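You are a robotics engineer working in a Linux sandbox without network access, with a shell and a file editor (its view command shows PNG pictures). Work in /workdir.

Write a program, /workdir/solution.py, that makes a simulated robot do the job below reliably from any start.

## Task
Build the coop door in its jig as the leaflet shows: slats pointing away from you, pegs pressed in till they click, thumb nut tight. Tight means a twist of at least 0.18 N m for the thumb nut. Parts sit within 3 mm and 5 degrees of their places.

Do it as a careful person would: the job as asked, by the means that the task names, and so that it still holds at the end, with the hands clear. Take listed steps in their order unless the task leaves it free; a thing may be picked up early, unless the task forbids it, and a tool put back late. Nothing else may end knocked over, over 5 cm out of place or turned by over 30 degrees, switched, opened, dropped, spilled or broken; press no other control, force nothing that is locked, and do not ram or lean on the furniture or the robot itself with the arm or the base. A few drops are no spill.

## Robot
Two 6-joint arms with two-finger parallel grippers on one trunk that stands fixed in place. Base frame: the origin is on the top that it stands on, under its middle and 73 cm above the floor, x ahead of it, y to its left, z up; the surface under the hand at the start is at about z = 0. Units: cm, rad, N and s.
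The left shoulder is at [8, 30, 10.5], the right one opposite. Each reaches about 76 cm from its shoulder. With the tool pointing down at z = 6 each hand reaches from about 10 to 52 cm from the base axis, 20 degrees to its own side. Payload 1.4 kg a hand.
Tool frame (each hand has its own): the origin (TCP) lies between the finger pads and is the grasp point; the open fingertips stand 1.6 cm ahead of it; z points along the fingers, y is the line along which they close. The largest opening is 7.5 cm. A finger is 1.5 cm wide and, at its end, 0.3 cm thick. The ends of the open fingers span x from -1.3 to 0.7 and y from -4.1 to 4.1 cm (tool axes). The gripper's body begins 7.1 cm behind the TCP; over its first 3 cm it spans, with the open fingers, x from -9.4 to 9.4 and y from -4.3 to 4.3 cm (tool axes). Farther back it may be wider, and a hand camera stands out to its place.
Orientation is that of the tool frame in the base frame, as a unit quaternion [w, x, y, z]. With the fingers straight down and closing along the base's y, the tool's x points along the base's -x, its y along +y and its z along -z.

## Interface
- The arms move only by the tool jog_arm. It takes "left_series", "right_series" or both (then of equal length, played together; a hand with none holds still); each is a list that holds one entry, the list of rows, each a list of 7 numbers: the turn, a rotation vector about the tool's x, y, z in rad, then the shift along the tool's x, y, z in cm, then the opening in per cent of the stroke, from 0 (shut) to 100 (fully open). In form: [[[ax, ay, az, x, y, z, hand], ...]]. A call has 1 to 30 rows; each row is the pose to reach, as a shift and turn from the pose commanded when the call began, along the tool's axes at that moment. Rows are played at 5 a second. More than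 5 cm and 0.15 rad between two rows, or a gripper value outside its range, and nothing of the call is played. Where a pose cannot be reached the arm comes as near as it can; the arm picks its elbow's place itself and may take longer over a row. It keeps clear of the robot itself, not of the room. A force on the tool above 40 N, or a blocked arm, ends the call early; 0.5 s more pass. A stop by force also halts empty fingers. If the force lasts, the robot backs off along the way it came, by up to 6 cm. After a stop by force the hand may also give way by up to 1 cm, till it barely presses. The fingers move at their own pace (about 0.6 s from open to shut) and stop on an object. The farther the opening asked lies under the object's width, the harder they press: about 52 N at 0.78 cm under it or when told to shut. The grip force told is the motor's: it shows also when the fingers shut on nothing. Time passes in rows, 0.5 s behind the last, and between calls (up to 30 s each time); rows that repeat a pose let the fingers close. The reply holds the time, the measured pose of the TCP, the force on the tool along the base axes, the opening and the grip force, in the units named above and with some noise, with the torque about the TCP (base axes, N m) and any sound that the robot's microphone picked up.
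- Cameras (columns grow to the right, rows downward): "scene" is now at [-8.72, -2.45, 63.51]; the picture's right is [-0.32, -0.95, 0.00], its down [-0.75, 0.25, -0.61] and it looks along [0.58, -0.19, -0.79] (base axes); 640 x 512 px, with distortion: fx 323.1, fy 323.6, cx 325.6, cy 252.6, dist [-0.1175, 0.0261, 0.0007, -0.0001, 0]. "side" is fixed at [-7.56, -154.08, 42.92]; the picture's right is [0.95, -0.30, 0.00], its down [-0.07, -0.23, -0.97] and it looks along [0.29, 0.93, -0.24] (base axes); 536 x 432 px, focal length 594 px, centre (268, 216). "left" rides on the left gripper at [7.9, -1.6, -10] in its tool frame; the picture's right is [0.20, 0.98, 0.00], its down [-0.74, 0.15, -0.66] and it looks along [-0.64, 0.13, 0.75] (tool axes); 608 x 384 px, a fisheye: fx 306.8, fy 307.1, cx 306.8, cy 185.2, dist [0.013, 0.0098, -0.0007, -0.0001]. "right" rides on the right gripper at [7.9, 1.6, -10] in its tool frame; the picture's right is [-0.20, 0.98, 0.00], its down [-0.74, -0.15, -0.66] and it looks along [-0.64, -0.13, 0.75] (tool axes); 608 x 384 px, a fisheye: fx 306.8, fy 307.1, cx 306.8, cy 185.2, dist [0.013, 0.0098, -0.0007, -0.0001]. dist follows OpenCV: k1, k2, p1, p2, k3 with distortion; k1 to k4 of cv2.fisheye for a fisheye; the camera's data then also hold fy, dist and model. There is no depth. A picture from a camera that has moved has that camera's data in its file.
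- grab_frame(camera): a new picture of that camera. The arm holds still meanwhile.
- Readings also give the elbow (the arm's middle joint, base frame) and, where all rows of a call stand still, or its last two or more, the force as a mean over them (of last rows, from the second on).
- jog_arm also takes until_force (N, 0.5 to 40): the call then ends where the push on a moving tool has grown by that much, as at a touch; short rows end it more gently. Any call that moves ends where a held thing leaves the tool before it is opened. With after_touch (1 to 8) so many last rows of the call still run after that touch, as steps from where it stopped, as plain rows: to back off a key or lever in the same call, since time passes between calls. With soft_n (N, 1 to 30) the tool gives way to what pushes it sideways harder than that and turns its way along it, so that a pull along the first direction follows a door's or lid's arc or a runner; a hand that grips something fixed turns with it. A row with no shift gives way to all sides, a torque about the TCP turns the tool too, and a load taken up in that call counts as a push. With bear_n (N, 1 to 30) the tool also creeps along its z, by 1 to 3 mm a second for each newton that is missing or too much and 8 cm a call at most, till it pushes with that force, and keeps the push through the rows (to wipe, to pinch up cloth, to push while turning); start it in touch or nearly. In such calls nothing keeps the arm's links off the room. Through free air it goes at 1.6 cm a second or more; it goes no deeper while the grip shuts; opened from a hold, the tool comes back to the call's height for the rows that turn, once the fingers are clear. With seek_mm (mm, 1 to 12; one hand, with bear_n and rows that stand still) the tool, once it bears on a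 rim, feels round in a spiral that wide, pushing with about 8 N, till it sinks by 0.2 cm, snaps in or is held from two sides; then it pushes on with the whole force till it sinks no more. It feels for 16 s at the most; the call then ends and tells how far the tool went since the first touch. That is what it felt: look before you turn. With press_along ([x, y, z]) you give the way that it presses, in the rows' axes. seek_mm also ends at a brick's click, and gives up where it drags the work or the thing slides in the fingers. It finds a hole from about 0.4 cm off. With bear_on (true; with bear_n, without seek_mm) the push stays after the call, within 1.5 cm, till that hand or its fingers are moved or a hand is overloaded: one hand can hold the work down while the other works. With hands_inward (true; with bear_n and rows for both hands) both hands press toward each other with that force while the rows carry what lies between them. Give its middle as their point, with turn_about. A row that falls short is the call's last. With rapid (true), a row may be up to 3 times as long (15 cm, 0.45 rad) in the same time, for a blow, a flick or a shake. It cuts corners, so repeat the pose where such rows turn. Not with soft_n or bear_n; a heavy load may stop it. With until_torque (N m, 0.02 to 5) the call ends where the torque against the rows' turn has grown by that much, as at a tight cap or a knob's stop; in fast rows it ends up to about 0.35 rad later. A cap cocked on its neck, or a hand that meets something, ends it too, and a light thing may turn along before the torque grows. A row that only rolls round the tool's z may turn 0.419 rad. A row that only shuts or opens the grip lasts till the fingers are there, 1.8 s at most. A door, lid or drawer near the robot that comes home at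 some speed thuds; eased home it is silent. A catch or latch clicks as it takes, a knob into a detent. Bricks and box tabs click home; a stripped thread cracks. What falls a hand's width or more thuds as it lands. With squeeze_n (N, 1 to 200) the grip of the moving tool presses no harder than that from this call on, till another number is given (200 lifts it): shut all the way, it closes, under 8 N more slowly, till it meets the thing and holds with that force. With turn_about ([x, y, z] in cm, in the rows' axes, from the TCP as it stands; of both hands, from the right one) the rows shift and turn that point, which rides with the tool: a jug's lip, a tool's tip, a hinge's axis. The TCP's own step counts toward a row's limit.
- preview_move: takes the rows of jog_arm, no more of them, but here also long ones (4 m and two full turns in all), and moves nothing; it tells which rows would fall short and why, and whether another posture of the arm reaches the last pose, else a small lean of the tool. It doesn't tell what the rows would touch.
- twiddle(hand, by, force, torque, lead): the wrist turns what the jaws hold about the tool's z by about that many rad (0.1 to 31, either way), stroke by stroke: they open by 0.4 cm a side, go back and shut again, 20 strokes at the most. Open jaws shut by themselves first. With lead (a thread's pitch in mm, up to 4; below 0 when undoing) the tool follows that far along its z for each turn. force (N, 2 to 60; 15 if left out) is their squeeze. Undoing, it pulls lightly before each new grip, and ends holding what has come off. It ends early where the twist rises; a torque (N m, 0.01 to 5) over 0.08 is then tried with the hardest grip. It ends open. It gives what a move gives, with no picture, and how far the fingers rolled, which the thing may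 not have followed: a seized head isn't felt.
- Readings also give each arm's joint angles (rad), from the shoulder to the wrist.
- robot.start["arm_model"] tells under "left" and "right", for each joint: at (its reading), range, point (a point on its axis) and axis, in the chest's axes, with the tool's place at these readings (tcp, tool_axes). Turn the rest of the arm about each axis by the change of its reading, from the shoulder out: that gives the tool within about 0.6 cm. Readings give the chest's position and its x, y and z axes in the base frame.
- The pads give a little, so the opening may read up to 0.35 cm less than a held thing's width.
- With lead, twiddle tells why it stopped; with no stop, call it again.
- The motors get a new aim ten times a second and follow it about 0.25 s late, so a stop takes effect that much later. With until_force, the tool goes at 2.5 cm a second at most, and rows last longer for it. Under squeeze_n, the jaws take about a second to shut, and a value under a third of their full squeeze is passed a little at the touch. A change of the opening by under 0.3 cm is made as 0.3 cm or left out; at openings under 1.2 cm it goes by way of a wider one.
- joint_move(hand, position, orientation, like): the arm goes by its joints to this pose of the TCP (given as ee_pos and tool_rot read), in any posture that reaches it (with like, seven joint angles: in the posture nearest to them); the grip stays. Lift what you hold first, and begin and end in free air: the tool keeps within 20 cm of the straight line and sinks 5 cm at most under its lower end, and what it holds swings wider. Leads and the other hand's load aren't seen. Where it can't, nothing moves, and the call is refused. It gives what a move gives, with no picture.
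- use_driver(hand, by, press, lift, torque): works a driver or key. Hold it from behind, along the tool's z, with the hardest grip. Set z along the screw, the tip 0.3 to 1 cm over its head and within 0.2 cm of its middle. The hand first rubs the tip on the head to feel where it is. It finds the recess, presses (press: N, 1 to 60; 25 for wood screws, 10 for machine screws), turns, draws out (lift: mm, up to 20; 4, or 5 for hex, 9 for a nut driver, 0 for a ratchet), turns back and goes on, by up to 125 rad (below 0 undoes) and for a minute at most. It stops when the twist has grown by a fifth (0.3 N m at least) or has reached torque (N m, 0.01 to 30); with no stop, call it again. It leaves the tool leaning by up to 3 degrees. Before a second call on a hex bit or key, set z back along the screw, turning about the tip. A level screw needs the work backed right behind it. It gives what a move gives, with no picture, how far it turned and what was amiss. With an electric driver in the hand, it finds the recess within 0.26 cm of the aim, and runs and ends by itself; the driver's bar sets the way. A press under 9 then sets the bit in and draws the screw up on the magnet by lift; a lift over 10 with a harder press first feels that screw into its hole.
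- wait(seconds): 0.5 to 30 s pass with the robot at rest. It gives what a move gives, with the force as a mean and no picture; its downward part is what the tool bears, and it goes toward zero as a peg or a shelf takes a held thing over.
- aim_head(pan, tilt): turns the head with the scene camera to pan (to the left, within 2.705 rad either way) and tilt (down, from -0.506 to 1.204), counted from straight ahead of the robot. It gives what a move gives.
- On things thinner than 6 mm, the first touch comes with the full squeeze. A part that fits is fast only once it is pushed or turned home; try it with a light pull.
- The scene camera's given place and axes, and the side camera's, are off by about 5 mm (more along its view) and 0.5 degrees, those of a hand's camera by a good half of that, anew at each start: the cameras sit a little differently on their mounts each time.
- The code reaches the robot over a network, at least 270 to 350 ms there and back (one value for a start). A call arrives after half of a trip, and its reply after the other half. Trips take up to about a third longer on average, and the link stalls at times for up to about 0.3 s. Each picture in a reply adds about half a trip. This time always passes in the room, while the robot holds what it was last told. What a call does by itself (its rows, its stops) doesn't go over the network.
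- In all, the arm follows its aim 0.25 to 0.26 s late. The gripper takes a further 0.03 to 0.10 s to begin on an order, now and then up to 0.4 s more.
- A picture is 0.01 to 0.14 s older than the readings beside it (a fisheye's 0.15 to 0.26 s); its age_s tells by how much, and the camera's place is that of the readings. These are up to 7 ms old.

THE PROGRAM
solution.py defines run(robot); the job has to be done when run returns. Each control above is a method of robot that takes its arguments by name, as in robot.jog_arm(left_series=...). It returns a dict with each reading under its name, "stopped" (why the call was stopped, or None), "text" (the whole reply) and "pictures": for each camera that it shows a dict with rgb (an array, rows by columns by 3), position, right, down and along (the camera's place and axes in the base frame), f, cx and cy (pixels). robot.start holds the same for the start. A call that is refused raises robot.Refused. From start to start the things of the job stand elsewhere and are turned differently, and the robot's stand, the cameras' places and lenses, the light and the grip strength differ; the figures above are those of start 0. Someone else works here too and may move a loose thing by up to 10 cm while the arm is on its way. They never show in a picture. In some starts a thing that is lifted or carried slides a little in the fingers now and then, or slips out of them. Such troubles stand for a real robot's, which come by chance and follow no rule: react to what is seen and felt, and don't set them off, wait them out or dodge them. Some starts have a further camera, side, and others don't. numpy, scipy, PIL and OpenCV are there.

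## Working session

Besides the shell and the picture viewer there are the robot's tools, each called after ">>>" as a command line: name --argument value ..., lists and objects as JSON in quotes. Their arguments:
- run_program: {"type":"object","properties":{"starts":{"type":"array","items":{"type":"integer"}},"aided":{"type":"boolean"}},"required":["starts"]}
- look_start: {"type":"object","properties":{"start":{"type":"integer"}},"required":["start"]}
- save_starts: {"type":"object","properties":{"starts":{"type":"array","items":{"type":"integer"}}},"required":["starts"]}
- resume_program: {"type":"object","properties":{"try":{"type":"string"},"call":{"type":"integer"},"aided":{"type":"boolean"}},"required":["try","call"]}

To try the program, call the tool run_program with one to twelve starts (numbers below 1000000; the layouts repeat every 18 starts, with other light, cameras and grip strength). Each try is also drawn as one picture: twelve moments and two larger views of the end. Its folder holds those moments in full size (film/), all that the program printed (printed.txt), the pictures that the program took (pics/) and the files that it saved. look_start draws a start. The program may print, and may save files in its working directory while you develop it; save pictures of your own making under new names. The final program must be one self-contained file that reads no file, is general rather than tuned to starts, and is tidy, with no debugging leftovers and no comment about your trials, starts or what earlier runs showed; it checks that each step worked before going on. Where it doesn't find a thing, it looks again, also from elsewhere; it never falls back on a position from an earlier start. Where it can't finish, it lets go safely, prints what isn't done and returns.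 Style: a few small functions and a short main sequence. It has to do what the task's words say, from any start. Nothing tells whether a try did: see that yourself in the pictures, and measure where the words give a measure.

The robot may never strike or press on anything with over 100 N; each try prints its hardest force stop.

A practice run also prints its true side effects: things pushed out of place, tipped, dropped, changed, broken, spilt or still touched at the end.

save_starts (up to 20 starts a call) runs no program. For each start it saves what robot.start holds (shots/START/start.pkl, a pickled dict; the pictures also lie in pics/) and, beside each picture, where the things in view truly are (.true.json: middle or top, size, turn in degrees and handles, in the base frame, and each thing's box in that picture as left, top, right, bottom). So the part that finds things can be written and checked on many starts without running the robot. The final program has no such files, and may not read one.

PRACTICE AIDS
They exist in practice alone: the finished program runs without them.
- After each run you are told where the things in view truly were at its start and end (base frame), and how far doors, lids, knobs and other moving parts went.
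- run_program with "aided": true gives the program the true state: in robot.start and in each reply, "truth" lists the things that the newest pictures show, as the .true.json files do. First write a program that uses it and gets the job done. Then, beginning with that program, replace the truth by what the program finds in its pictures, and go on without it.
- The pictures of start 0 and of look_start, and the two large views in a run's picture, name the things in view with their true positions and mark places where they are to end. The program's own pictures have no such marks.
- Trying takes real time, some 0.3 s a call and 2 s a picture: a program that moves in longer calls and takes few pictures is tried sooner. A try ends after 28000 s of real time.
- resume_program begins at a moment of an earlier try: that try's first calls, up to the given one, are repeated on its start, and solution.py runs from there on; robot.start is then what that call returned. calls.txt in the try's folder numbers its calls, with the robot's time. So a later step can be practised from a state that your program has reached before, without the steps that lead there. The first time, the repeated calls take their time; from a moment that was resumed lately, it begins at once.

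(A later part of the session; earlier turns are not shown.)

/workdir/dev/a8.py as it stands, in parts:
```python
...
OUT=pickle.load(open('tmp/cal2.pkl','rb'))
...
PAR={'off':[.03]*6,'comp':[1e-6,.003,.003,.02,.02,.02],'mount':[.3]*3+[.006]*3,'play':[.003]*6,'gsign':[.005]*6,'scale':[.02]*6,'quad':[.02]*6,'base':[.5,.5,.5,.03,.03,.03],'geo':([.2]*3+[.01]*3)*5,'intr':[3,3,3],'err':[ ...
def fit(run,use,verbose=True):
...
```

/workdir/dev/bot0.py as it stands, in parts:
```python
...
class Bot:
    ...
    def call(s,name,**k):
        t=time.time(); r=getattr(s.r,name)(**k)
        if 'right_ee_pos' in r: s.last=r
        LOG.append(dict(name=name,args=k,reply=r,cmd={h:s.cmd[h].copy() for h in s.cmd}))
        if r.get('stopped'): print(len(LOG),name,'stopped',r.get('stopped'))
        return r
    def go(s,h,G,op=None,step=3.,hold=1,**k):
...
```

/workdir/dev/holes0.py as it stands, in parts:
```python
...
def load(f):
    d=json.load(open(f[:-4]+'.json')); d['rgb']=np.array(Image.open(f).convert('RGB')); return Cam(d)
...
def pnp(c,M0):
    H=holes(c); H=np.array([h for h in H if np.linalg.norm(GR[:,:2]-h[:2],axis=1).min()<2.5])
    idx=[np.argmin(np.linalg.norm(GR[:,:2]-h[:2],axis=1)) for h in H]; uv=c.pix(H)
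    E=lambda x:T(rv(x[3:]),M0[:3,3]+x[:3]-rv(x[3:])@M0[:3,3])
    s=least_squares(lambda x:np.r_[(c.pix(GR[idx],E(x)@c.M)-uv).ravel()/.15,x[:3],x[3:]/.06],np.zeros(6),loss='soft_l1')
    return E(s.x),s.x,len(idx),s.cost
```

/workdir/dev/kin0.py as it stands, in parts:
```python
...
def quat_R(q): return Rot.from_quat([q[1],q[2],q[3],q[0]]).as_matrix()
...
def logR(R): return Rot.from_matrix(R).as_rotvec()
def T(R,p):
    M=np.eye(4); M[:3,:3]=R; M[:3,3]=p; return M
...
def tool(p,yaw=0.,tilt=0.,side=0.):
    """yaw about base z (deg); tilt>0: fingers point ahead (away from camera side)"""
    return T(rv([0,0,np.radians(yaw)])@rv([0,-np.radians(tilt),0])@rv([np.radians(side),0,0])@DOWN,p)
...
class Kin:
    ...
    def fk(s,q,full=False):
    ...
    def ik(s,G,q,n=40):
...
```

```bash
cd /workdir; cat > dev/a9.py <<'EOF'
import sys; sys.path.insert(0,'/workdir/dev')
from a8 import *
B=['off','comp','mount','base','play','gsign']
for run in OUT:
    PAR['base']=[2,2,2,1e-6,1e-6,1e-6]; print('no tilt'); fit(run,B)
    PAR['base']=[2,2,2,.03,.03,1e-6]; print('tilt'); fit(run,B); fit(run,B+['geo'],False); fit(run,B+['err'],False); fit(run,B+['intr'],False);fit(run,B+['scale','quad','geo','err','intr'],False)
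    m=PAR['mount']; PAR['mount']=[2,2,2,.05,.05,.05]; PAR['base']=[1e-6]*6; fit(run,B,False); PAR['mount']=m
EOF
time python3 dev/a9.py
```

```text
no tilt
007_start23 ['off', 'comp', 'mount', 'base', 'play', 'gsign'] med 0.27 p90 0.76
     off [-0.2  -0.31  0.17  1.01 -0.95 -2.09]
     comp [-0.    0.04  0.    0.45  0.47  0.05]
     mount [-0.18 -0.19 -0.44 -0.23  0.11  0.07]
     play [0.14 0.04 0.02 0.01 0.06 0.04]
     gsign [ 0.   -0.01  0.    0.07  0.06  0.09]
     base [ 0.61 -0.02 -0.14 -0.   -0.    0.  ]
tilt
007_start23 ['off', 'comp', 'mount', 'base', 'play', 'gsign'] med 0.24 p90 0.68
     off [-0.24  0.02 -0.08  1.01 -0.98 -2.1 ]
     comp [-0.    0.04  0.04  0.47  0.73  0.03]
     mount [-0.18 -0.19 -0.38 -0.13  0.12  0.08]
     play [0.14 0.05 0.02 0.01 0.06 0.04]
     gsign [-0.    0.   -0.    0.09  0.05  0.05]
     base [ 0.59 -0.02 -0.14 -0.07 -0.41 -0.  ]
007_start23 ['off', 'comp', 'mount', 'base', 'play', 'gsign', 'geo'] med 0.23 p90 0.64
007_start23 ['off', 'comp', 'mount', 'base', 'play', 'gsign', 'err'] med 0.20 p90 0.59
007_start23 ['off', 'comp', 'mount', 'base', 'play', 'gsign', 'intr'] med 0.24 p90 0.64
007_start23 ['off', 'comp', 'mount', 'base', 'play', 'gsign', 'scale', 'quad', 'geo', 'err', 'intr'] med 0.19 p90 0.48
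007_start23 ['off', 'comp', 'mount', 'base', 'play', 'gsign'] med 0.59 p90 1.56
no tilt
007_start7 ['off', 'comp', 'mount', 'base', 'play', 'gsign'] med 0.34 p90 0.96
     off [ 0.25 -0.43 -0.06  0.76  0.08  1.29]
     comp [0.   0.05 0.01 0.39 0.05 0.07]
     mount [ 0.03 -0.08  0.09 -0.3  -0.    0.04]
     play [ 0.12  0.04 -0.    0.01  0.04  0.06]
     gsign [-0.   -0.01 -0.    0.06  0.11  0.18]
     base [ 0.44 -0.14 -0.22 -0.   -0.    0.  ]
tilt
007_start7 ['off', 'comp', 'mount', 'base', 'play', 'gsign'] med 0.27 p90 0.73
     off [ 0.16  0.85 -0.53  0.68  0.01  1.27]
     comp [-0.    0.04  0.07  0.39  0.54  0.05]
     mount [ 0.04 -0.07  0.18 -0.14  0.    0.05]
     play [0.12 0.03 0.01 0.01 0.05 0.06]
     gsign [-0.    0.02 -0.01  0.14  0.09  0.11]
     base [ 0.39 -0.12 -0.26 -0.05 -1.28 -0.  ]
007_start7 ['off', 'comp', 'mount', 'base', 'play', 'gsign', 'geo'] med 0.25 p90 0.61
007_start7 ['off', 'comp', 'mount', 'base', 'play', 'gsign', 'err'] med 0.24 p90 0.68
007_start7 ['off', 'comp', 'mount', 'base', 'play', 'gsign', 'intr'] med 0.26 p90 0.71
007_start7 ['off', 'comp', 'mount', 'base', 'play', 'gsign', 'scale', 'quad', 'geo', 'err', 'intr'] med 0.22 p90 0.55
007_start7 ['off', 'comp', 'mount', 'base', 'play', 'gsign'] med 0.54 p90 1.39
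no tilt
007_start10 ['off', 'comp', 'mount', 'base', 'play', 'gsign'] med 0.36 p90 1.07
     off [ 0.26 -0.71  1.49  3.92  2.36 -0.28]
     comp [ 0.    0.05 -0.13  0.64  0.17  0.04]
     mount [ 0.02  0.25 -0.26 -0.28  0.22  0.16]
     play [0.09 0.09 0.02 0.02 0.05 0.06]
     gsign [ 0.   -0.02  0.03  0.02  0.06  0.08]
     base [ 2.07  0.5  -0.38 -0.   -0.    0.  ]
tilt
007_start10 ['off', 'comp', 'mount', 'base', 'play', 'gsign'] med 0.36 p90 0.96
     off [ 0.25  0.17  1.15  3.8   2.31 -0.26]
     comp [ 0.    0.04 -0.09  0.73  0.87  0.01]
     mount [ 0.03  0.23 -0.11 -0.08  0.22  0.15]
     play [0.09 0.09 0.02 0.02 0.06 0.05]
     gsign [0.   0.   0.03 0.06 0.03 0.01]
     base [ 2.04  0.48 -0.36  0.22 -0.93 -0.  ]
007_start10 ['off', 'comp', 'mount', 'base', 'play', 'gsign', 'geo'] med 0.32 p90 0.92
007_start10 ['off', 'comp', 'mount', 'base', 'play', 'gsign', 'err'] med 0.30 p90 0.86
007_start10 ['off', 'comp', 'mount', 'base', 'play', 'gsign', 'intr'] med 0.36 p90 0.93
007_start10 ['off', 'comp', 'mount', 'base', 'play', 'gsign', 'scale', 'quad', 'geo', 'err', 'intr'] med 0.28 p90 0.77
007_start10 ['off', 'comp', 'mount', 'base', 'play', 'gsign'] med 1.73 p90 5.10
real	0m5.690s
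user	0m11.022s
sys	0m0.080s
```

```bash
cd /workdir
cat > dev/x5.py <<'EOF'
def main(robot,b):
    K=Kin(robot.start,'right'); rng=np.random.default_rng(1)
    b.go('right',tool([32,-30,15],0,5)); b.go('right',tool([30,-19,14]))
    band=np.array([2.5,4,3,7,7,10])*1e-3*np.array([1,1,-1,1,1,1])
    pats={0:[0,0,0],1:[a*(-1)**i for i,a in enumerate(np.linspace(2.6,.5,10))]+[0,0],
          2:[a*(-1)**i for i,a in enumerate(np.linspace(2.2,.6,8)) for _ in(0,1)]+[0,0],
          3:[a*(-1)**i for i,a in enumerate(np.linspace(4,.5,20))]+[0,0]}
    for v in pats:
        for i in range(12):
            G=tool(np.array([30,-19,14])+rng.uniform(-.4,.4,3),*rng.uniform(-.7,.7,3))
            q,_=K.ik(G,b.q('right')); rows=[]
            for a in pats[v]:
                D=np.linalg.inv(b.cmd['right'])@K.fk(q+a*band); rows.append([*map(float,logR(D[:3,:3])),*map(float,D[:3,3]),100])
            b.cmd['right']=K.fk(q); b.call('jog_arm',right_series=[rows]); b.call('grab_frame',camera='right')
    for i in range(4):
        b.go('right',tool([30+3*(-1)**i,-19+2*(-1)**i,14]),hold=0)
        for k in range(4): b.call('wait',seconds=.5)
EOF
cat dev/kin0.py dev/bot0.py dev/x5.py > solution.py; cat > dev/a10.py <<'EOF'
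import sys,glob; sys.path.insert(0,'/workdir/dev')
from a7 import *
for run in sys.argv[1:]:
    D=pickle.load(open(f'runs/{run}/log.pkl','rb')); st=D['start']; K=Kin(st,'right')
    X=np.linalg.inv(T(quat_R(st['right_tool_rot']),st['right_ee_pos']))@Cam(st['pictures']['right']).M
    R=[];E0=None
    for e in D['log']:
        r=e['reply']
        if 'right_ee_pos' in r: q=np.array(r['right_joint angles'])[J]; cm=e['cmd']['right']; qc,_=K.ik(cm,q)
        if e['name']=='wait' or len(R)==48: print(e['name'],r['t'],np.round((q-qc)*1e3),r['right_wrist_force'])
        if e['name']=='grab_frame':
            c=Cam(r['pictures']['right']); M=c.M@np.linalg.inv(X); qq,_=K.ik(M,q); E,x,n,cost=pnp(c,M)
            Mt=E@M; p=(Mt@[0,0,8,1]-cm@[0,0,8,1])[:3]
            R.append(np.r_[(qq-qc)*1e3,(M-cm)[:3,3]*10,p*10])
    R=np.array(R).reshape(4,12,-1); print(run,'std: dq(6) read-cmd(3) true-cmd(3)'); print(R.std(1)); print(R.mean(1))
EOF
```

```text
(no output)
```

>>> run_program --starts '[23,2]' --aided true

```text
start 23: the program ran to its end; ended at 224 s after 118 calls; force stops 0; side effects: none; picture: runs/008_start23/film.png
truly, at the start (base frame, cm): pointed brace middle [30.3, -42.2, 0.8], turned 2.0 degrees; pointed slat middle [37.2, 4.8, 0.6], turned -81.0 degrees; pointed slat middle [37.6, 14.3, 0.6], turned -92.0 degrees; pointed slat middle [27.4, 23.8, 0.6], turned -94.0 degrees; pointed slat middle [39.6, 35.8, 0.6], turned 97.0 degrees; turn button middle [39.9, -54.7, 0.6], turned 134.0 degrees; wooden peg middle [57.3, -39.5, 0.7], turned 64.0 degrees; wooden peg middle [7.2, -44.3, 0.7], turned -104.0 degrees; wooden peg middle [10.6, -52.9, 0.7], turned 89.0 degrees; wooden peg middle [47.7, -56.2, 0.7], turned -142.0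 degrees; wooden peg middle [18.5, -51.0, 0.7], turned -131.0 degrees; wooden peg middle [12.8, -59.1, 0.7], turned -82.0 degrees; wooden peg middle [29.6, -70.1, 0.7], turned 109.0 degrees; wooden peg middle [16.0, -65.0, 0.7], turned -96.0 degrees; thumb nut middle [36.7, -69.9, 0.8], turned -64.0 degrees; door frame middle [37.0, -19.0, 4.3], turned -90.0 degrees
truly, at the end (base frame, cm): pointed brace middle [30.3, -42.2, 0.8], turned 2.0 degrees; pointed slat middle [37.2, 4.8, 0.6], turned -81.0 degrees; pointed slat middle [37.6, 14.3, 0.6], turned -92.0 degrees; pointed slat middle [27.4, 23.8, 0.6], turned -94.0 degrees; pointed slat middle [39.6, 35.8, 0.6], turned 97.0 degrees; turn button middle [39.9, -54.7, 0.6], turned 134.0 degrees; wooden peg middle [57.3, -39.5, 0.7], turned 64.0 degrees; wooden peg middle [7.2, -44.3, 0.7], turned -104.0 degrees; wooden peg middle [10.6, -52.9, 0.7], turned 89.0 degrees; wooden peg middle [47.7, -56.2, 0.7], turned -142.0 degrees; wooden peg middle [18.5, -51.0, 0.7], turned -131.0 degrees; wooden peg middle [12.8, -59.1, 0.7], turned -82.0 degrees; wooden peg middle [29.6, -70.1, 0.7], turned 109.0 degrees; wooden peg middle [16.0, -65.0, 0.7], turned -96.0 degrees; thumb nut middle [36.7, -69.9, 0.8], turned -64.0 degrees; door frame middle [37.0, -19.0, 4.3], turned -90.0 degrees

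start 2: the program ran to its end; ended at 229 s after 118 calls; force stops 0; side effects: none; picture: runs/008_start2/film.png
truly, at the start (base frame, cm): pointed brace middle [46.3, -43.5, 0.8], turned 2.0 degrees; pointed slat middle [33.0, 6.4, 0.6], turned -88.0 degrees; pointed slat middle [29.4, 16.6, 0.6], turned -82.0 degrees; pointed slat middle [38.0, 37.8, 0.6], turned 91.0 degrees; pointed slat middle [34.9, 26.9, 0.6], turned -86.0 degrees; turn button middle [23.3, -73.0, 0.6], turned -154.0 degrees; wooden peg middle [54.8, -54.5, 0.7], turned -14.0 degrees; wooden peg middle [19.0, -35.6, 0.7], turned -105.0 degrees; wooden peg middle [13.7, -63.6, 0.7], turned 152.0 degrees; wooden peg middle [19.5, -64.3, 0.7], turned 101.0 degrees; wooden peg middle [47.3, -66.8, 0.7], turned -73.0 degrees; wooden peg middle [18.5, -26.0, 0.7], turned -134.0 degrees; wooden peg middle [6.6, -46.6, 0.7], turned 166.0 degrees; wooden peg middle [36.3, -49.5, 0.7], turned 138.0 degrees; thumb nut middle [36.4, -69.2, 0.8], turned -76.0 degrees; door frame middle [37.0, -19.0, 4.3], turned -90.0 degrees
truly, at the end (base frame, cm): pointed brace middle [46.3, -43.5, 0.8], turned 2.0 degrees; pointed slat middle [33.0, 6.4, 0.6], turned -88.0 degrees; pointed slat middle [29.4, 16.6, 0.6], turned -82.0 degrees; pointed slat middle [38.0, 37.8, 0.6], turned 91.0 degrees; pointed slat middle [34.9, 26.9, 0.6], turned -86.0 degrees; turn button middle [23.3, -73.0, 0.6], turned -154.0 degrees; wooden peg middle [54.8, -54.5, 0.7], turned -14.0 degrees; wooden peg middle [19.0, -35.6, 0.7], turned -105.0 degrees; wooden peg middle [13.7, -63.6, 0.7], turned 152.0 degrees; wooden peg middle [19.5, -64.3, 0.7], turned 101.0 degrees; wooden peg middle [47.3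, -66.8, 0.7], turned -73.0 degrees; wooden peg middle [18.5, -26.0, 0.7], turned -134.0 degrees; wooden peg middle [6.6, -46.6, 0.7], turned 166.0 degrees; wooden peg middle [36.3, -49.5, 0.7], turned 138.0 degrees; thumb nut middle [36.4, -69.2, 0.8], turned -76.0 degrees; door frame middle [37.0, -19.0, 4.3], turned -90.0 degrees
```

```bash
cd /workdir && python3 dev/a10.py 008_start23 008_start2
```

```text
jog_arm 198.3 [ -4.  -4.   3. -15.  -5. -11.] [-3.2, -2.0, -2.2]
wait 199.6 [ -4.  -2.  -0.  -4.  -5. -11.] [-4.0, -2.5, -2.4]
wait 200.9 [-4. -2. -0. -4. -5. -9.] [-4.2, -2.5, -2.8]
wait 202.2 [-4. -2. -0. -3. -5. -9.] [-4.5, -2.1, -2.6]
wait 203.6 [-2. -2. -0. -3. -5. -9.] [-3.6, -1.5, -1.9]
jog_arm 205.0 [-1.  6. -6. 13. -5. 10.] [3.7, 2.2, 1.5]
wait 206.3 [-1.  6. -3.  6. -5.  6.] [3.6, 1.5, 1.9]
wait 207.6 [-1.  6. -3.  6. -5.  6.] [3.7, 1.2, 1.6]
wait 208.9 [-1.  4. -3.  6. -5.  6.] [3.2, 1.3, 1.9]
wait 210.2 [-1.  4. -3.  6. -5.  6.] [3.6, 1.6, 0.7]
jog_arm 211.6 [ -4.  -4.   3. -13.  -5. -13.] [-4.0, -2.4, -2.3]
wait 212.9 [ -4.  -0.  -4.  -1.  -5. -11.] [-4.3, -3.6, -2.0]
wait 214.2 [ -4.  -0.  -4.  -1.  -5. -11.] [-4.6, -2.8, -2.1]
wait 215.5 [ -4.  -0.  -4.  -1.  -5. -11.] [-4.1, -1.8, -1.6]
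wait 216.8 [ -4.  -0.  -4.  -1.  -5. -11.] [-4.2, -1.8, -2.0]
jog_arm 218.3 [ -1.   7. -10.  15.  -5.  10.] [3.5, 2.3, 2.0]
wait 219.6 [-2.  7. -8. 10. -5.  6.] [3.2, 2.0, 2.6]
wait 220.9 [-2.  7. -8. 10. -5.  6.] [3.2, 1.5, 2.1]
wait 222.2 [-2.  7. -8. 10. -5.  5.] [2.8, 1.9, 1.6]
wait 223.5 [-2.  6. -8. 10. -5.  5.] [2.7, 1.8, 1.3]
008_start23 std: dq(6) read-cmd(3) true-cmd(3)
[[1.58 3.35 2.77 4.42 4.73 5.85 0.9  0.67 0.47 1.72 1.44 0.58]
 [1.96 1.05 1.82 3.23 2.52 2.4  0.45 0.58 0.35 0.8  0.66 0.34]
 [1.06 1.23 1.12 0.78 1.15 0.76 0.24 0.21 0.27 0.35 0.25 0.33]
 [1.14 0.86 1.15 0.94 0.83 0.71 0.33 0.27 0.2  0.41 0.25 0.23]]
[[ 0.6   2.51 -3.66  0.34  1.7   0.89  0.82  0.22  0.15 -4.45 -2.13  1.82]
 [ 0.03  1.68 -2.86  3.19  1.67  0.22  0.04 -0.26  0.3  -5.6  -2.92  2.02]
 [-0.34  1.53 -2.36  2.6   0.91  1.4   0.06 -0.17  0.22 -5.67 -2.42  1.98]
 [ 0.57  1.46 -3.29  2.23  1.15  0.11  0.25  0.06  0.41 -5.14 -2.45  2.21]]
jog_arm 202.9 [ -0.  -7.   5. -13.  -4.  -9.] [-5.0, -1.8, -2.3]
wait 204.3 [-0. -5.  3. -4. -4. -7.] [-4.6, -1.9, -2.3]
wait 205.7 [-0. -5.  3. -4. -4. -7.] [-4.2, -2.5, -2.3]
wait 207.0 [-0. -5.  3. -4. -4. -7.] [-3.4, -1.7, -1.8]
wait 208.3 [-0. -5.  2. -4. -4. -7.] [-3.6, -2.0, -1.7]
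jog_arm 209.8 [-1.  5. -4.  7. -4. 10.] [3.3, 2.4, 2.2]
wait 211.1 [-2.  5. -3.  4. -4.  5.] [1.3, 1.2, -0.1]
wait 212.5 [-2.  5. -3.  4. -4.  5.] [-0.3, 0.7, -0.2]
wait 213.8 [-2.  5. -3.  4. -4.  5.] [0.1, 0.7, -1.0]
wait 215.3 [-2.  5. -3.  4. -4.  5.] [0.1, 0.3, 0.0]
jog_arm 216.7 [-0. -0. -4. -8. -4. -9.] [-3.9, -2.4, -2.8]
wait 218.1 [-0.  5. -9.  1. -4. -7.] [-4.8, -2.5, -2.6]
wait 219.4 [-0.  5. -9.  1. -4. -7.] [-3.6, -2.7, -2.6]
wait 220.8 [ -0.   5. -11.   1.  -4.  -7.] [-4.6, -3.1, -2.1]
wait 222.1 [ -0.   5. -11.   1.  -4.  -7.] [-3.8, -2.5, -1.8]
jog_arm 223.6 [ 5.  8. -6. 13. -4. 15.] [2.4, 1.6, 2.3]
wait 224.9 [ 3.  7. -4.  6. -4. 10.] [4.0, 1.3, 2.0]
wait 226.2 [ 3.  7. -3.  6. -4. 10.] [2.8, 0.9, 0.8]
wait 227.6 [ 3.  5. -3.  6. -4. 10.] [3.1, 1.5, 1.2]
wait 228.9 [ 3.  5. -3.  6. -2. 10.] [2.8, 1.7, 1.6]
008_start2 std: dq(6) read-cmd(3) true-cmd(3)
[[2.16 4.74 4.32 3.67 3.72 6.01 0.92 0.88 0.43 1.46 1.51 0.47]
 [2.06 1.31 1.35 2.5  2.02 1.53 0.37 0.62 0.43 0.57 0.67 0.4 ]
 [1.48 2.14 3.07 2.02 1.07 1.16 0.39 0.37 0.37 0.53 0.28 0.39]
 [1.12 1.23 2.04 1.1  0.54 0.91 0.58 0.33 0.32 0.76 0.41 0.36]]
[[ 2.48  2.64 -1.82  0.19 -0.74  1.79  0.11  0.95 -0.23  4.55 -3.22 -6.64]
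 [-0.27  0.07  1.28 -0.29  1.29  0.8  -0.1  -0.31 -0.32  4.18 -4.8  -6.69]
 [ 0.49  0.46  0.65 -0.45  0.63  0.65 -0.04  0.04 -0.28  4.39 -4.44 -6.63]
 [ 1.    0.9  -0.45 -0.08  0.99  0.35  0.09  0.16 -0.14  4.64 -4.41 -6.42]]
```

```bash
cd /workdir && cat dev/kin0.py dev/cam0.py dev/bot0.py
```

```text
import numpy as np, pickle, time
from scipy.spatial.transform import Rotation as Rot

def quat_R(q): return Rot.from_quat([q[1],q[2],q[3],q[0]]).as_matrix()
def R_quat(R):
    x,y,z,w=Rot.from_matrix(R).as_quat(); return [w,x,y,z]
def rv(v): return Rot.from_rotvec(v).as_matrix()
def logR(R): return Rot.from_matrix(R).as_rotvec()
def T(R,p):
    M=np.eye(4); M[:3,:3]=R; M[:3,3]=p; return M
DOWN=np.diag([-1.,1.,-1.])
def tool(p,yaw=0.,tilt=0.,side=0.):
    """yaw about base z (deg); tilt>0: fingers point ahead (away from camera side)"""
    return T(rv([0,0,np.radians(yaw)])@rv([0,-np.radians(tilt),0])@rv([np.radians(side),0,0])@DOWN,p)
J=[0,1,3,4,5,6]
class Kin:
    def __init__(s,start,side):
        m=start['arm_model'][side]
        s.at=np.array(m['at'])[J]; s.rng=np.array(m['range'])[J]
        c=np.array(start['chest position'])
        s.pt=np.array(m['point'])[J]+c; s.ax=np.array(m['axis'])[J]; s.ax/=np.linalg.norm(s.ax,axis=1)[:,None]
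        u,_,vt=np.linalg.svd(np.array(m['tool_axes']).T)
        s.T0=T(u@vt,np.array(m['tcp'])+c)
    def fk(s,q,full=False):
        M=np.eye(4); P=[];A=[]
        for i in range(6):
            P.append(M[:3,:3]@s.pt[i]+M[:3,3]); A.append(M[:3,:3]@s.ax[i])
            R=rv(s.ax[i]*(q[i]-s.at[i])); M=M@T(R,s.pt[i]-R@s.pt[i])
        M=M@s.T0
        if not full: return M
        P=np.array(P);A=np.array(A)
        return M,np.vstack([np.cross(A,M[:3,3]-P).T,A.T]),P,A
    def ik(s,G,q,n=40):
        q=np.array(q,float); w=np.array([1,1,1,20,20,20.])
        for _ in range(n):
            M,Jc,_,_=s.fk(q,True)
            e=np.r_[G[:3,3]-M[:3,3],logR(G[:3,:3]@M[:3,:3].T)]*w
            if np.abs(e).max()<1e-4: break
            A=Jc*w[:,None]
            d=np.linalg.solve(A.T@A+0.3*np.eye(6),A.T@e)
            q=np.clip(q+d*min(1,0.4/np.abs(d).max()),s.rng[:,0],s.rng[:,1])
        return q,np.linalg.norm(e)
import numpy as np, cv2
class Cam:
    def __init__(s,pic,pose=None):
        s.rgb=pic.get('rgb'); s.f=np.array([pic['f'],pic.get('fy',pic['f'])]); s.c=np.array([pic['cx'],pic['cy']])
        s.dist=np.array(pic.get('dist',[0]*5),float); s.fish=pic.get('model')=='fisheye'
        u,_,vt=np.linalg.svd(np.array([pic['right'],pic['down'],pic['along']]).T)
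        s.M=np.eye(4); s.M[:3,:3]=u@vt; s.M[:3,3]=pic['position']
        if pose is not None: s.M=pose
    def pix(s,P,M=None):
        M=s.M if M is None else M
        X=(np.asarray(P,float)-M[:3,3])@M[:3,:3]; k=s.dist
        if s.fish:
            r=np.maximum(np.hypot(X[...,0],X[...,1]),1e-9); t=np.arctan2(r,X[...,2]); t2=t*t
            d=X[...,:2]*(t*(1+t2*(k[0]+t2*(k[1]+t2*(k[2]+t2*k[3]))))/r)[...,None]
        else:
            x,y=X[...,0]/X[...,2],X[...,1]/X[...,2]; r2=x*x+y*y; g=1+r2*(k[0]+r2*(k[1]+r2*k[4]))
            d=np.stack([x*g+2*k[2]*x*y+k[3]*(r2+2*x*x),y*g+k[2]*(r2+2*y*y)+2*k[3]*x*y],-1)
        return d*s.f+s.c
    def ray(s,uv,M=None):
        M=s.M if M is None else M
        d=(np.asarray(uv,float)-s.c)/s.f; k=s.dist
        if s.fish:
            r=np.maximum(np.linalg.norm(d,axis=-1),1e-9); t=r.copy()
            for _ in range(8):
                t2=t*t; t=r/(1+t2*(k[0]+t2*(k[1]+t2*(k[2]+t2*k[3]))))
            v=np.concatenate([d*(np.sin(t)/r)[...,None],np.cos(t)[...,None]],-1)
        else:
            x,y=d[...,0].copy(),d[...,1].copy()
            for _ in range(20):
                r2=x*x+y*y; g=1+r2*(k[0]+r2*(k[1]+r2*k[4]))
                x,y=(d[...,0]-2*k[2]*x*y-k[3]*(r2+2*x*x))/g,(d[...,1]-k[2]*(r2+2*y*y)-2*k[3]*x*y)/g
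            v=np.stack([x,y,np.ones_like(x)],-1); v/=np.linalg.norm(v,axis=-1,keepdims=True)
        return v@M[:3,:3].T
    def plane(s,uv,z,M=None):
        M=s.M if M is None else M
        v=s.ray(uv,M); return M[:3,3]+v*((z-M[2,3])/v[...,2])[...,None]
    def ortho(s,x0,x1,y0,y1,z,res=.05,M=None,img=None):
        xs=np.arange(x1,x0,-res); ys=np.arange(y1,y0,-res)
        X,Y=np.meshgrid(xs,ys,indexing='ij'); uv=s.pix(np.stack([X,Y,np.full_like(X,z)],-1),M).astype(np.float32)
        return cv2.remap(s.rgb if img is None else img,uv[...,0],uv[...,1],cv2.INTER_CUBIC)
VERB=False
LOG=[]
class Bot:
    def __init__(s,robot):
        s.r=robot; s.last=robot.start; s.cmd={}; s.open={'left':100,'right':100}
        for h in('left','right'): s.cmd[h]=s.pose(h)
    def pose(s,h): return T(quat_R(s.last[h+'_tool_rot']),s.last[h+'_ee_pos'])
    def q(s,h): return np.array(s.last[h+'_joint angles'])[J]
    def call(s,name,**k):
        t=time.time(); r=getattr(s.r,name)(**k)
        if 'right_ee_pos' in r: s.last=r
        LOG.append(dict(name=name,args=k,reply=r,cmd={h:s.cmd[h].copy() for h in s.cmd}))
        if r.get('stopped'): print(len(LOG),name,'stopped',r.get('stopped'))
        return r
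    def go(s,h,G,op=None,step=3.,hold=1,**k):
        if op is not None: s.open[h]=op
        D=np.linalg.inv(s.cmd[h])@G; w=logR(D[:3,:3]); p=D[:3,3]
        n=int(max(1,np.ceil(np.linalg.norm(p)/step),np.ceil(np.linalg.norm(w)/.12)))
        if n+hold>30:
            s.go(h,s.cmd[h]@T(rv(w/2),p/2),op,step,0,**k); return s.go(h,G,op,step,hold,**k)
        rows=[[*(w*i/n),*(p*i/n),s.open[h]] for i in list(range(1,n+1))+[n]*hold]
        s.cmd[h]=G
        r=s.call('jog_arm',**{h+'_series':[[list(map(float,x)) for x in rows]]},**k)
        M=s.pose(h)
        if VERB: print(len(LOG),'   err',np.round(M[:3,3]-G[:3,3],2),np.round(np.degrees(logR(M[:3,:3]@G[:3,:3].T)),2),'q',s.q(h),'F',r[h+'_wrist_force'])
        return r
    def save(s): pickle.dump(dict(start=s.r.start,log=LOG),open('log.pkl','wb'))

def run(robot):
    b=Bot(robot)
    try: main(robot,b)
    finally: b.save()
```

```bash
cd /workdir && cat dev/holes0.py dev/a7.py dev/a8.py; cat dev/x5.py; ls runs
```

```text
from kin0 import *; from cam0 import *
from scipy.optimize import least_squares
from scipy import ndimage as ni
import json
from PIL import Image
def load(f):
    d=json.load(open(f[:-4]+'.json')); d['rgb']=np.array(Image.open(f).convert('RGB')); return Cam(d)
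GR=np.array([[37+sx*9.5,-19+(k-1.5)*6.2,3.4] for sx in(-1,1) for k in range(4)])
def holes(c,M=None):
    res=.04; o=c.ortho(24,50,-32,-6,3.4,res,M).astype(np.float32); g=o[...,0]
    bg=cv2.morphologyEx(g,cv2.MORPH_CLOSE,cv2.getStructuringElement(cv2.MORPH_RECT,(41,41)))
    d=1-g/np.maximum(bg,1); lab,n=ni.label(d>.4); out=[]
    for i,sl in enumerate(ni.find_objects(lab)):
        h,w=[(s.stop-s.start)*res for s in sl]
        if max(h,w)>1.4 or min(h,w)<.55: continue
        m=lab==i+1; a=m.sum()*res*res
        if not .3<a<1 : continue
        ring=ni.binary_dilation(m,iterations=8)&~ni.binary_dilation(m,iterations=4); col=o[ring]
        if (col[:,0]>1.3*col[:,1]).mean()<.97: continue
        mm=ni.binary_dilation(m,iterations=4); w=np.clip((d-.15)/.4,0,1)*mm
        r0,c0=ni.center_of_mass(w); out.append([50-r0*res,-6-c0*res,3.4])
    return np.array(out)
def pnp(c,M0):
    H=holes(c); H=np.array([h for h in H if np.linalg.norm(GR[:,:2]-h[:2],axis=1).min()<2.5])
    idx=[np.argmin(np.linalg.norm(GR[:,:2]-h[:2],axis=1)) for h in H]; uv=c.pix(H)
    E=lambda x:T(rv(x[3:]),M0[:3,3]+x[:3]-rv(x[3:])@M0[:3,3])
    s=least_squares(lambda x:np.r_[(c.pix(GR[idx],E(x)@c.M)-uv).ravel()/.15,x[:3],x[3:]/.06],np.zeros(6),loss='soft_l1')
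    return E(s.x),s.x,len(idx),s.cost
import sys,glob; sys.path.insert(0,'/workdir/dev')
from holes0 import *
np.set_printoptions(suppress=True,linewidth=200,precision=2)
def grav(K,q):
    M,Jc,P,A=K.fk(q,True)
    pts=[((P[1]+P[2])/2,1.3,1),((P[2]+P[3])/2,.9,2),(P[4],.47,3),(P[5]-2*A[5],.37,4),((M@[-4,0,-8,1])[:3],.75,5)]
    return np.array([sum(A[i]@np.cross(p-P[i],[0,0,-.0981*m]) for p,m,k in pts if k>=i) for i in range(6)])
def match(H):
    best=None
    for h in H:
        for g in GR:
            d=(g-h)[:2]
            if np.linalg.norm(d)>4.5: continue
            D=np.linalg.norm(H[:,None,:2]+d-GR[None,:,:2],axis=2); sc=(np.minimum(D.min(1),2.2)).sum()+.1*np.linalg.norm(d)
            if best is None or sc<best[0]: best=(sc,D)
    D=best[1]; ok=D.min(1)<2.2
    return D.argmin(1)[ok],H[ok]
def holes2(c,M):
    S=T(np.eye(3),[0,0,0]); out=[]
    for d in([0,0,0],[2.5,2.5,0],[-2.5,-2.5,0],[2.5,-2.5,0],[-2.5,2.5,0]):
        for h in holes(c,T(np.eye(3),d)@M):
            h=h-d
            if all(np.linalg.norm(h-o)>.5 for o in out): out.append(h)
    return np.array(out)
def campose(K,X,v,x):
    return K.fk(v['q']+x[:6]+x[6:12]*v['g'])@X@T(rv(x[15:18]),x[12:15])
SIG=np.r_[[.03]*6,[.003,.003,.003,.02,.02,.02],[.3]*3,[.006]*3]
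if __name__=='__main__':
  A0=pickle.load(open('tmp/cal.pkl','rb')); OUT={}
  for run in A0:
    D=pickle.load(open(f'runs/{run}/log.pkl','rb')); st=D['start']; K=Kin(st,'right'); X=A0[run][2]
    V=[]; cm=None
    for e in D['log']:
        r=e['reply']
        if 'right_ee_pos' in r: q=np.array(r['right_joint angles'])[J]; F=np.r_[r['right_wrist_force'],r['right_ft_torque']]; cp=cm; cm=e['cmd']['right']
        else:
            c=Cam(r['pictures']['right']); qq,_=K.ik(c.M@np.linalg.inv(X),q)
            Dd=np.linalg.inv(cp)@cm; qb,_=K.ik(cp@T(rv(logR(Dd[:3,:3])*.9),Dd[:3,3]*.9),qq); qc,_=K.ik(cm,qq)
            V.append(dict(c=c,q=qq,qr=q,dirn=qc-qb,qc=qc,F=F,g=grav(K,qq)))
    x=np.zeros(18)
    for it in range(3):
        for v in V:
            M=campose(K,X,v,x); H=holes2(v['c'],M) if it==0 else holes(v['c'],M)
            try: v['idx'],H=match(H); v['uv']=v['c'].pix(H,M)
            except Exception: v['idx']=np.zeros(0,int); v['uv']=np.zeros((0,2))
        f=lambda x:np.concatenate([(v['c'].pix(GR[v['idx']],campose(K,X,v,x))-v['uv']).ravel() for v in V]+[x/SIG*2])
        s=least_squares(f,x,loss='soft_l1',f_scale=2,x_scale=SIG,max_nfev=15); x=s.x
    print(run,'rms',np.median(np.abs(s.fun)),[len(v['idx']) for v in V]); print('off',np.degrees(x[:6]),'comp',np.degrees(x[6:12]),'mount',x[12:15],np.degrees(x[15:]))
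    for v in V: v['c'].rgb=None
    OUT[run]=(K,X,V,x)
  pickle.dump(OUT,open('tmp/cal2.pkl','wb'))
import sys,glob; sys.path.insert(0,'/workdir/dev')
from a7 import *
OUT=pickle.load(open('tmp/cal2.pkl','rb'))
def TT(w,p):
    M=np.zeros(w.shape[:-1]+(4,4)); M[...,:3,:3]=Rot.from_rotvec(w).as_matrix(); M[...,:3,3]=p; M[...,3,3]=1; return M
def fkv(K,Q,geo=None):
    M=np.eye(4)[None]
    for i in range(6):
        if geo is not None:
            R=rv(geo[i,3:]); M=M@T(R,K.pt[i]-R@K.pt[i]+geo[i,:3])
        A=TT((Q[:,i]-K.at[i])[:,None]*K.ax[i],0); A[:,:3,3]=K.pt[i]-A[:,:3,:3]@K.pt[i]; M=M@A
    return M@K.T0
PAR={'off':[.03]*6,'comp':[1e-6,.003,.003,.02,.02,.02],'mount':[.3]*3+[.006]*3,'play':[.003]*6,'gsign':[.005]*6,'scale':[.02]*6,'quad':[.02]*6,'base':[.5,.5,.5,.03,.03,.03],'geo':([.2]*3+[.01]*3)*5,'intr':[3,3,3],'err':[.3]*6}
def fit(run,use,verbose=True):
    K,X,V,x0=OUT[run]; Q=np.array([v['q'] for v in V]); G=np.array([v['g'] for v in V]); Dn=np.array([v['dirn'] for v in V]); Qc=np.array([v['qc'] for v in V])
    vi=np.concatenate([[i]*len(v['idx']) for i,v in enumerate(V)]).astype(int); P=np.concatenate([GR[v['idx']] for v in V]); uv=np.concatenate([v['uv'] for v in V]); c=V[0]['c']
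    sig=np.concatenate([PAR[k] for k in use]); cut=np.cumsum([len(PAR[k]) for k in use])[:-1]
    def un(x):
        p={k:np.zeros(len(PAR[k])) for k in PAR}; p.update(zip(use,np.split(x*sig,cut))); return p
    def poses(p):
        d=Q-Q.mean(0)
        q=Q+p['off']+p['comp']*G-p['play']*np.tanh(Dn/.002)+p['gsign']*np.tanh(G/.03)+p['scale']*d+p['quad']*d*d+p['err']*(Q-Qc)
        return fkv(K,q,np.r_[p['base'],p['geo']].reshape(6,6))@X@T(rv(p['mount'][3:]),p['mount'][:3])
    def f(x):
        p=un(x); M=poses(p)[vi]; L=np.einsum('nji,nj->ni',M[:,:3,:3],P-M[:,:3,3]); u=c.pix(L,np.eye(4))
        return np.r_[(u+p['intr'][:2]+(u-c.c)*p['intr'][2]/300-uv).ravel()/.5,x]
    s=least_squares(f,np.zeros(len(sig)),loss='soft_l1',max_nfev=40); r=s.fun[:uv.size]*.5
    print(run,use,'med %.2f p90 %.2f'%(np.median(np.abs(r)),np.percentile(np.abs(r),90)))
    if verbose:
        for k,v in un(s.x).items():
            if k in use and k!='geo': print('    ',k,np.degrees(v) if k not in('mount','base','intr','err') else np.r_[v[:3],np.degrees(v[3:])] if k!='err' else v)
    return un(s.x),poses(un(s.x))
if __name__=='__main__':
  B=['off','comp','mount']
  for run in OUT:
    for ex in([],['base'],['play'],['gsign'],['scale'],['scale','quad'],['base','geo'],['intr']): fit(run,B+ex,False)
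    fit(run,B+['base','play','gsign','scale','quad'])
def main(robot,b):
    K=Kin(robot.start,'right'); rng=np.random.default_rng(1)
    b.go('right',tool([32,-30,15],0,5)); b.go('right',tool([30,-19,14]))
    band=np.array([2.5,4,3,7,7,10])*1e-3*np.array([1,1,-1,1,1,1])
    pats={0:[0,0,0],1:[a*(-1)**i for i,a in enumerate(np.linspace(2.6,.5,10))]+[0,0],
          2:[a*(-1)**i for i,a in enumerate(np.linspace(2.2,.6,8)) for _ in(0,1)]+[0,0],
          3:[a*(-1)**i for i,a in enumerate(np.linspace(4,.5,20))]+[0,0]}
    for v in pats:
        for i in range(12):
            G=tool(np.array([30,-19,14])+rng.uniform(-.4,.4,3),*rng.uniform(-.7,.7,3))
            q,_=K.ik(G,b.q('right')); rows=[]
            for a in pats[v]:
                D=np.linalg.inv(b.cmd['right'])@K.fk(q+a*band); rows.append([*map(float,logR(D[:3,:3])),*map(float,D[:3,3]),100])
            b.cmd['right']=K.fk(q); b.call('jog_arm',right_series=[rows]); b.call('grab_frame',camera='right')
    for i in range(4):
        b.go('right',tool([30+3*(-1)**i,-19+2*(-1)**i,14]),hold=0)
        for k in range(4): b.call('wait',seconds=.5)
002_start2
003_start2
004_start0
004_start5
005_start0
006_start10
006_start5
006_start7
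007_start10
007_start23
007_start7
008_start2
008_start23
```

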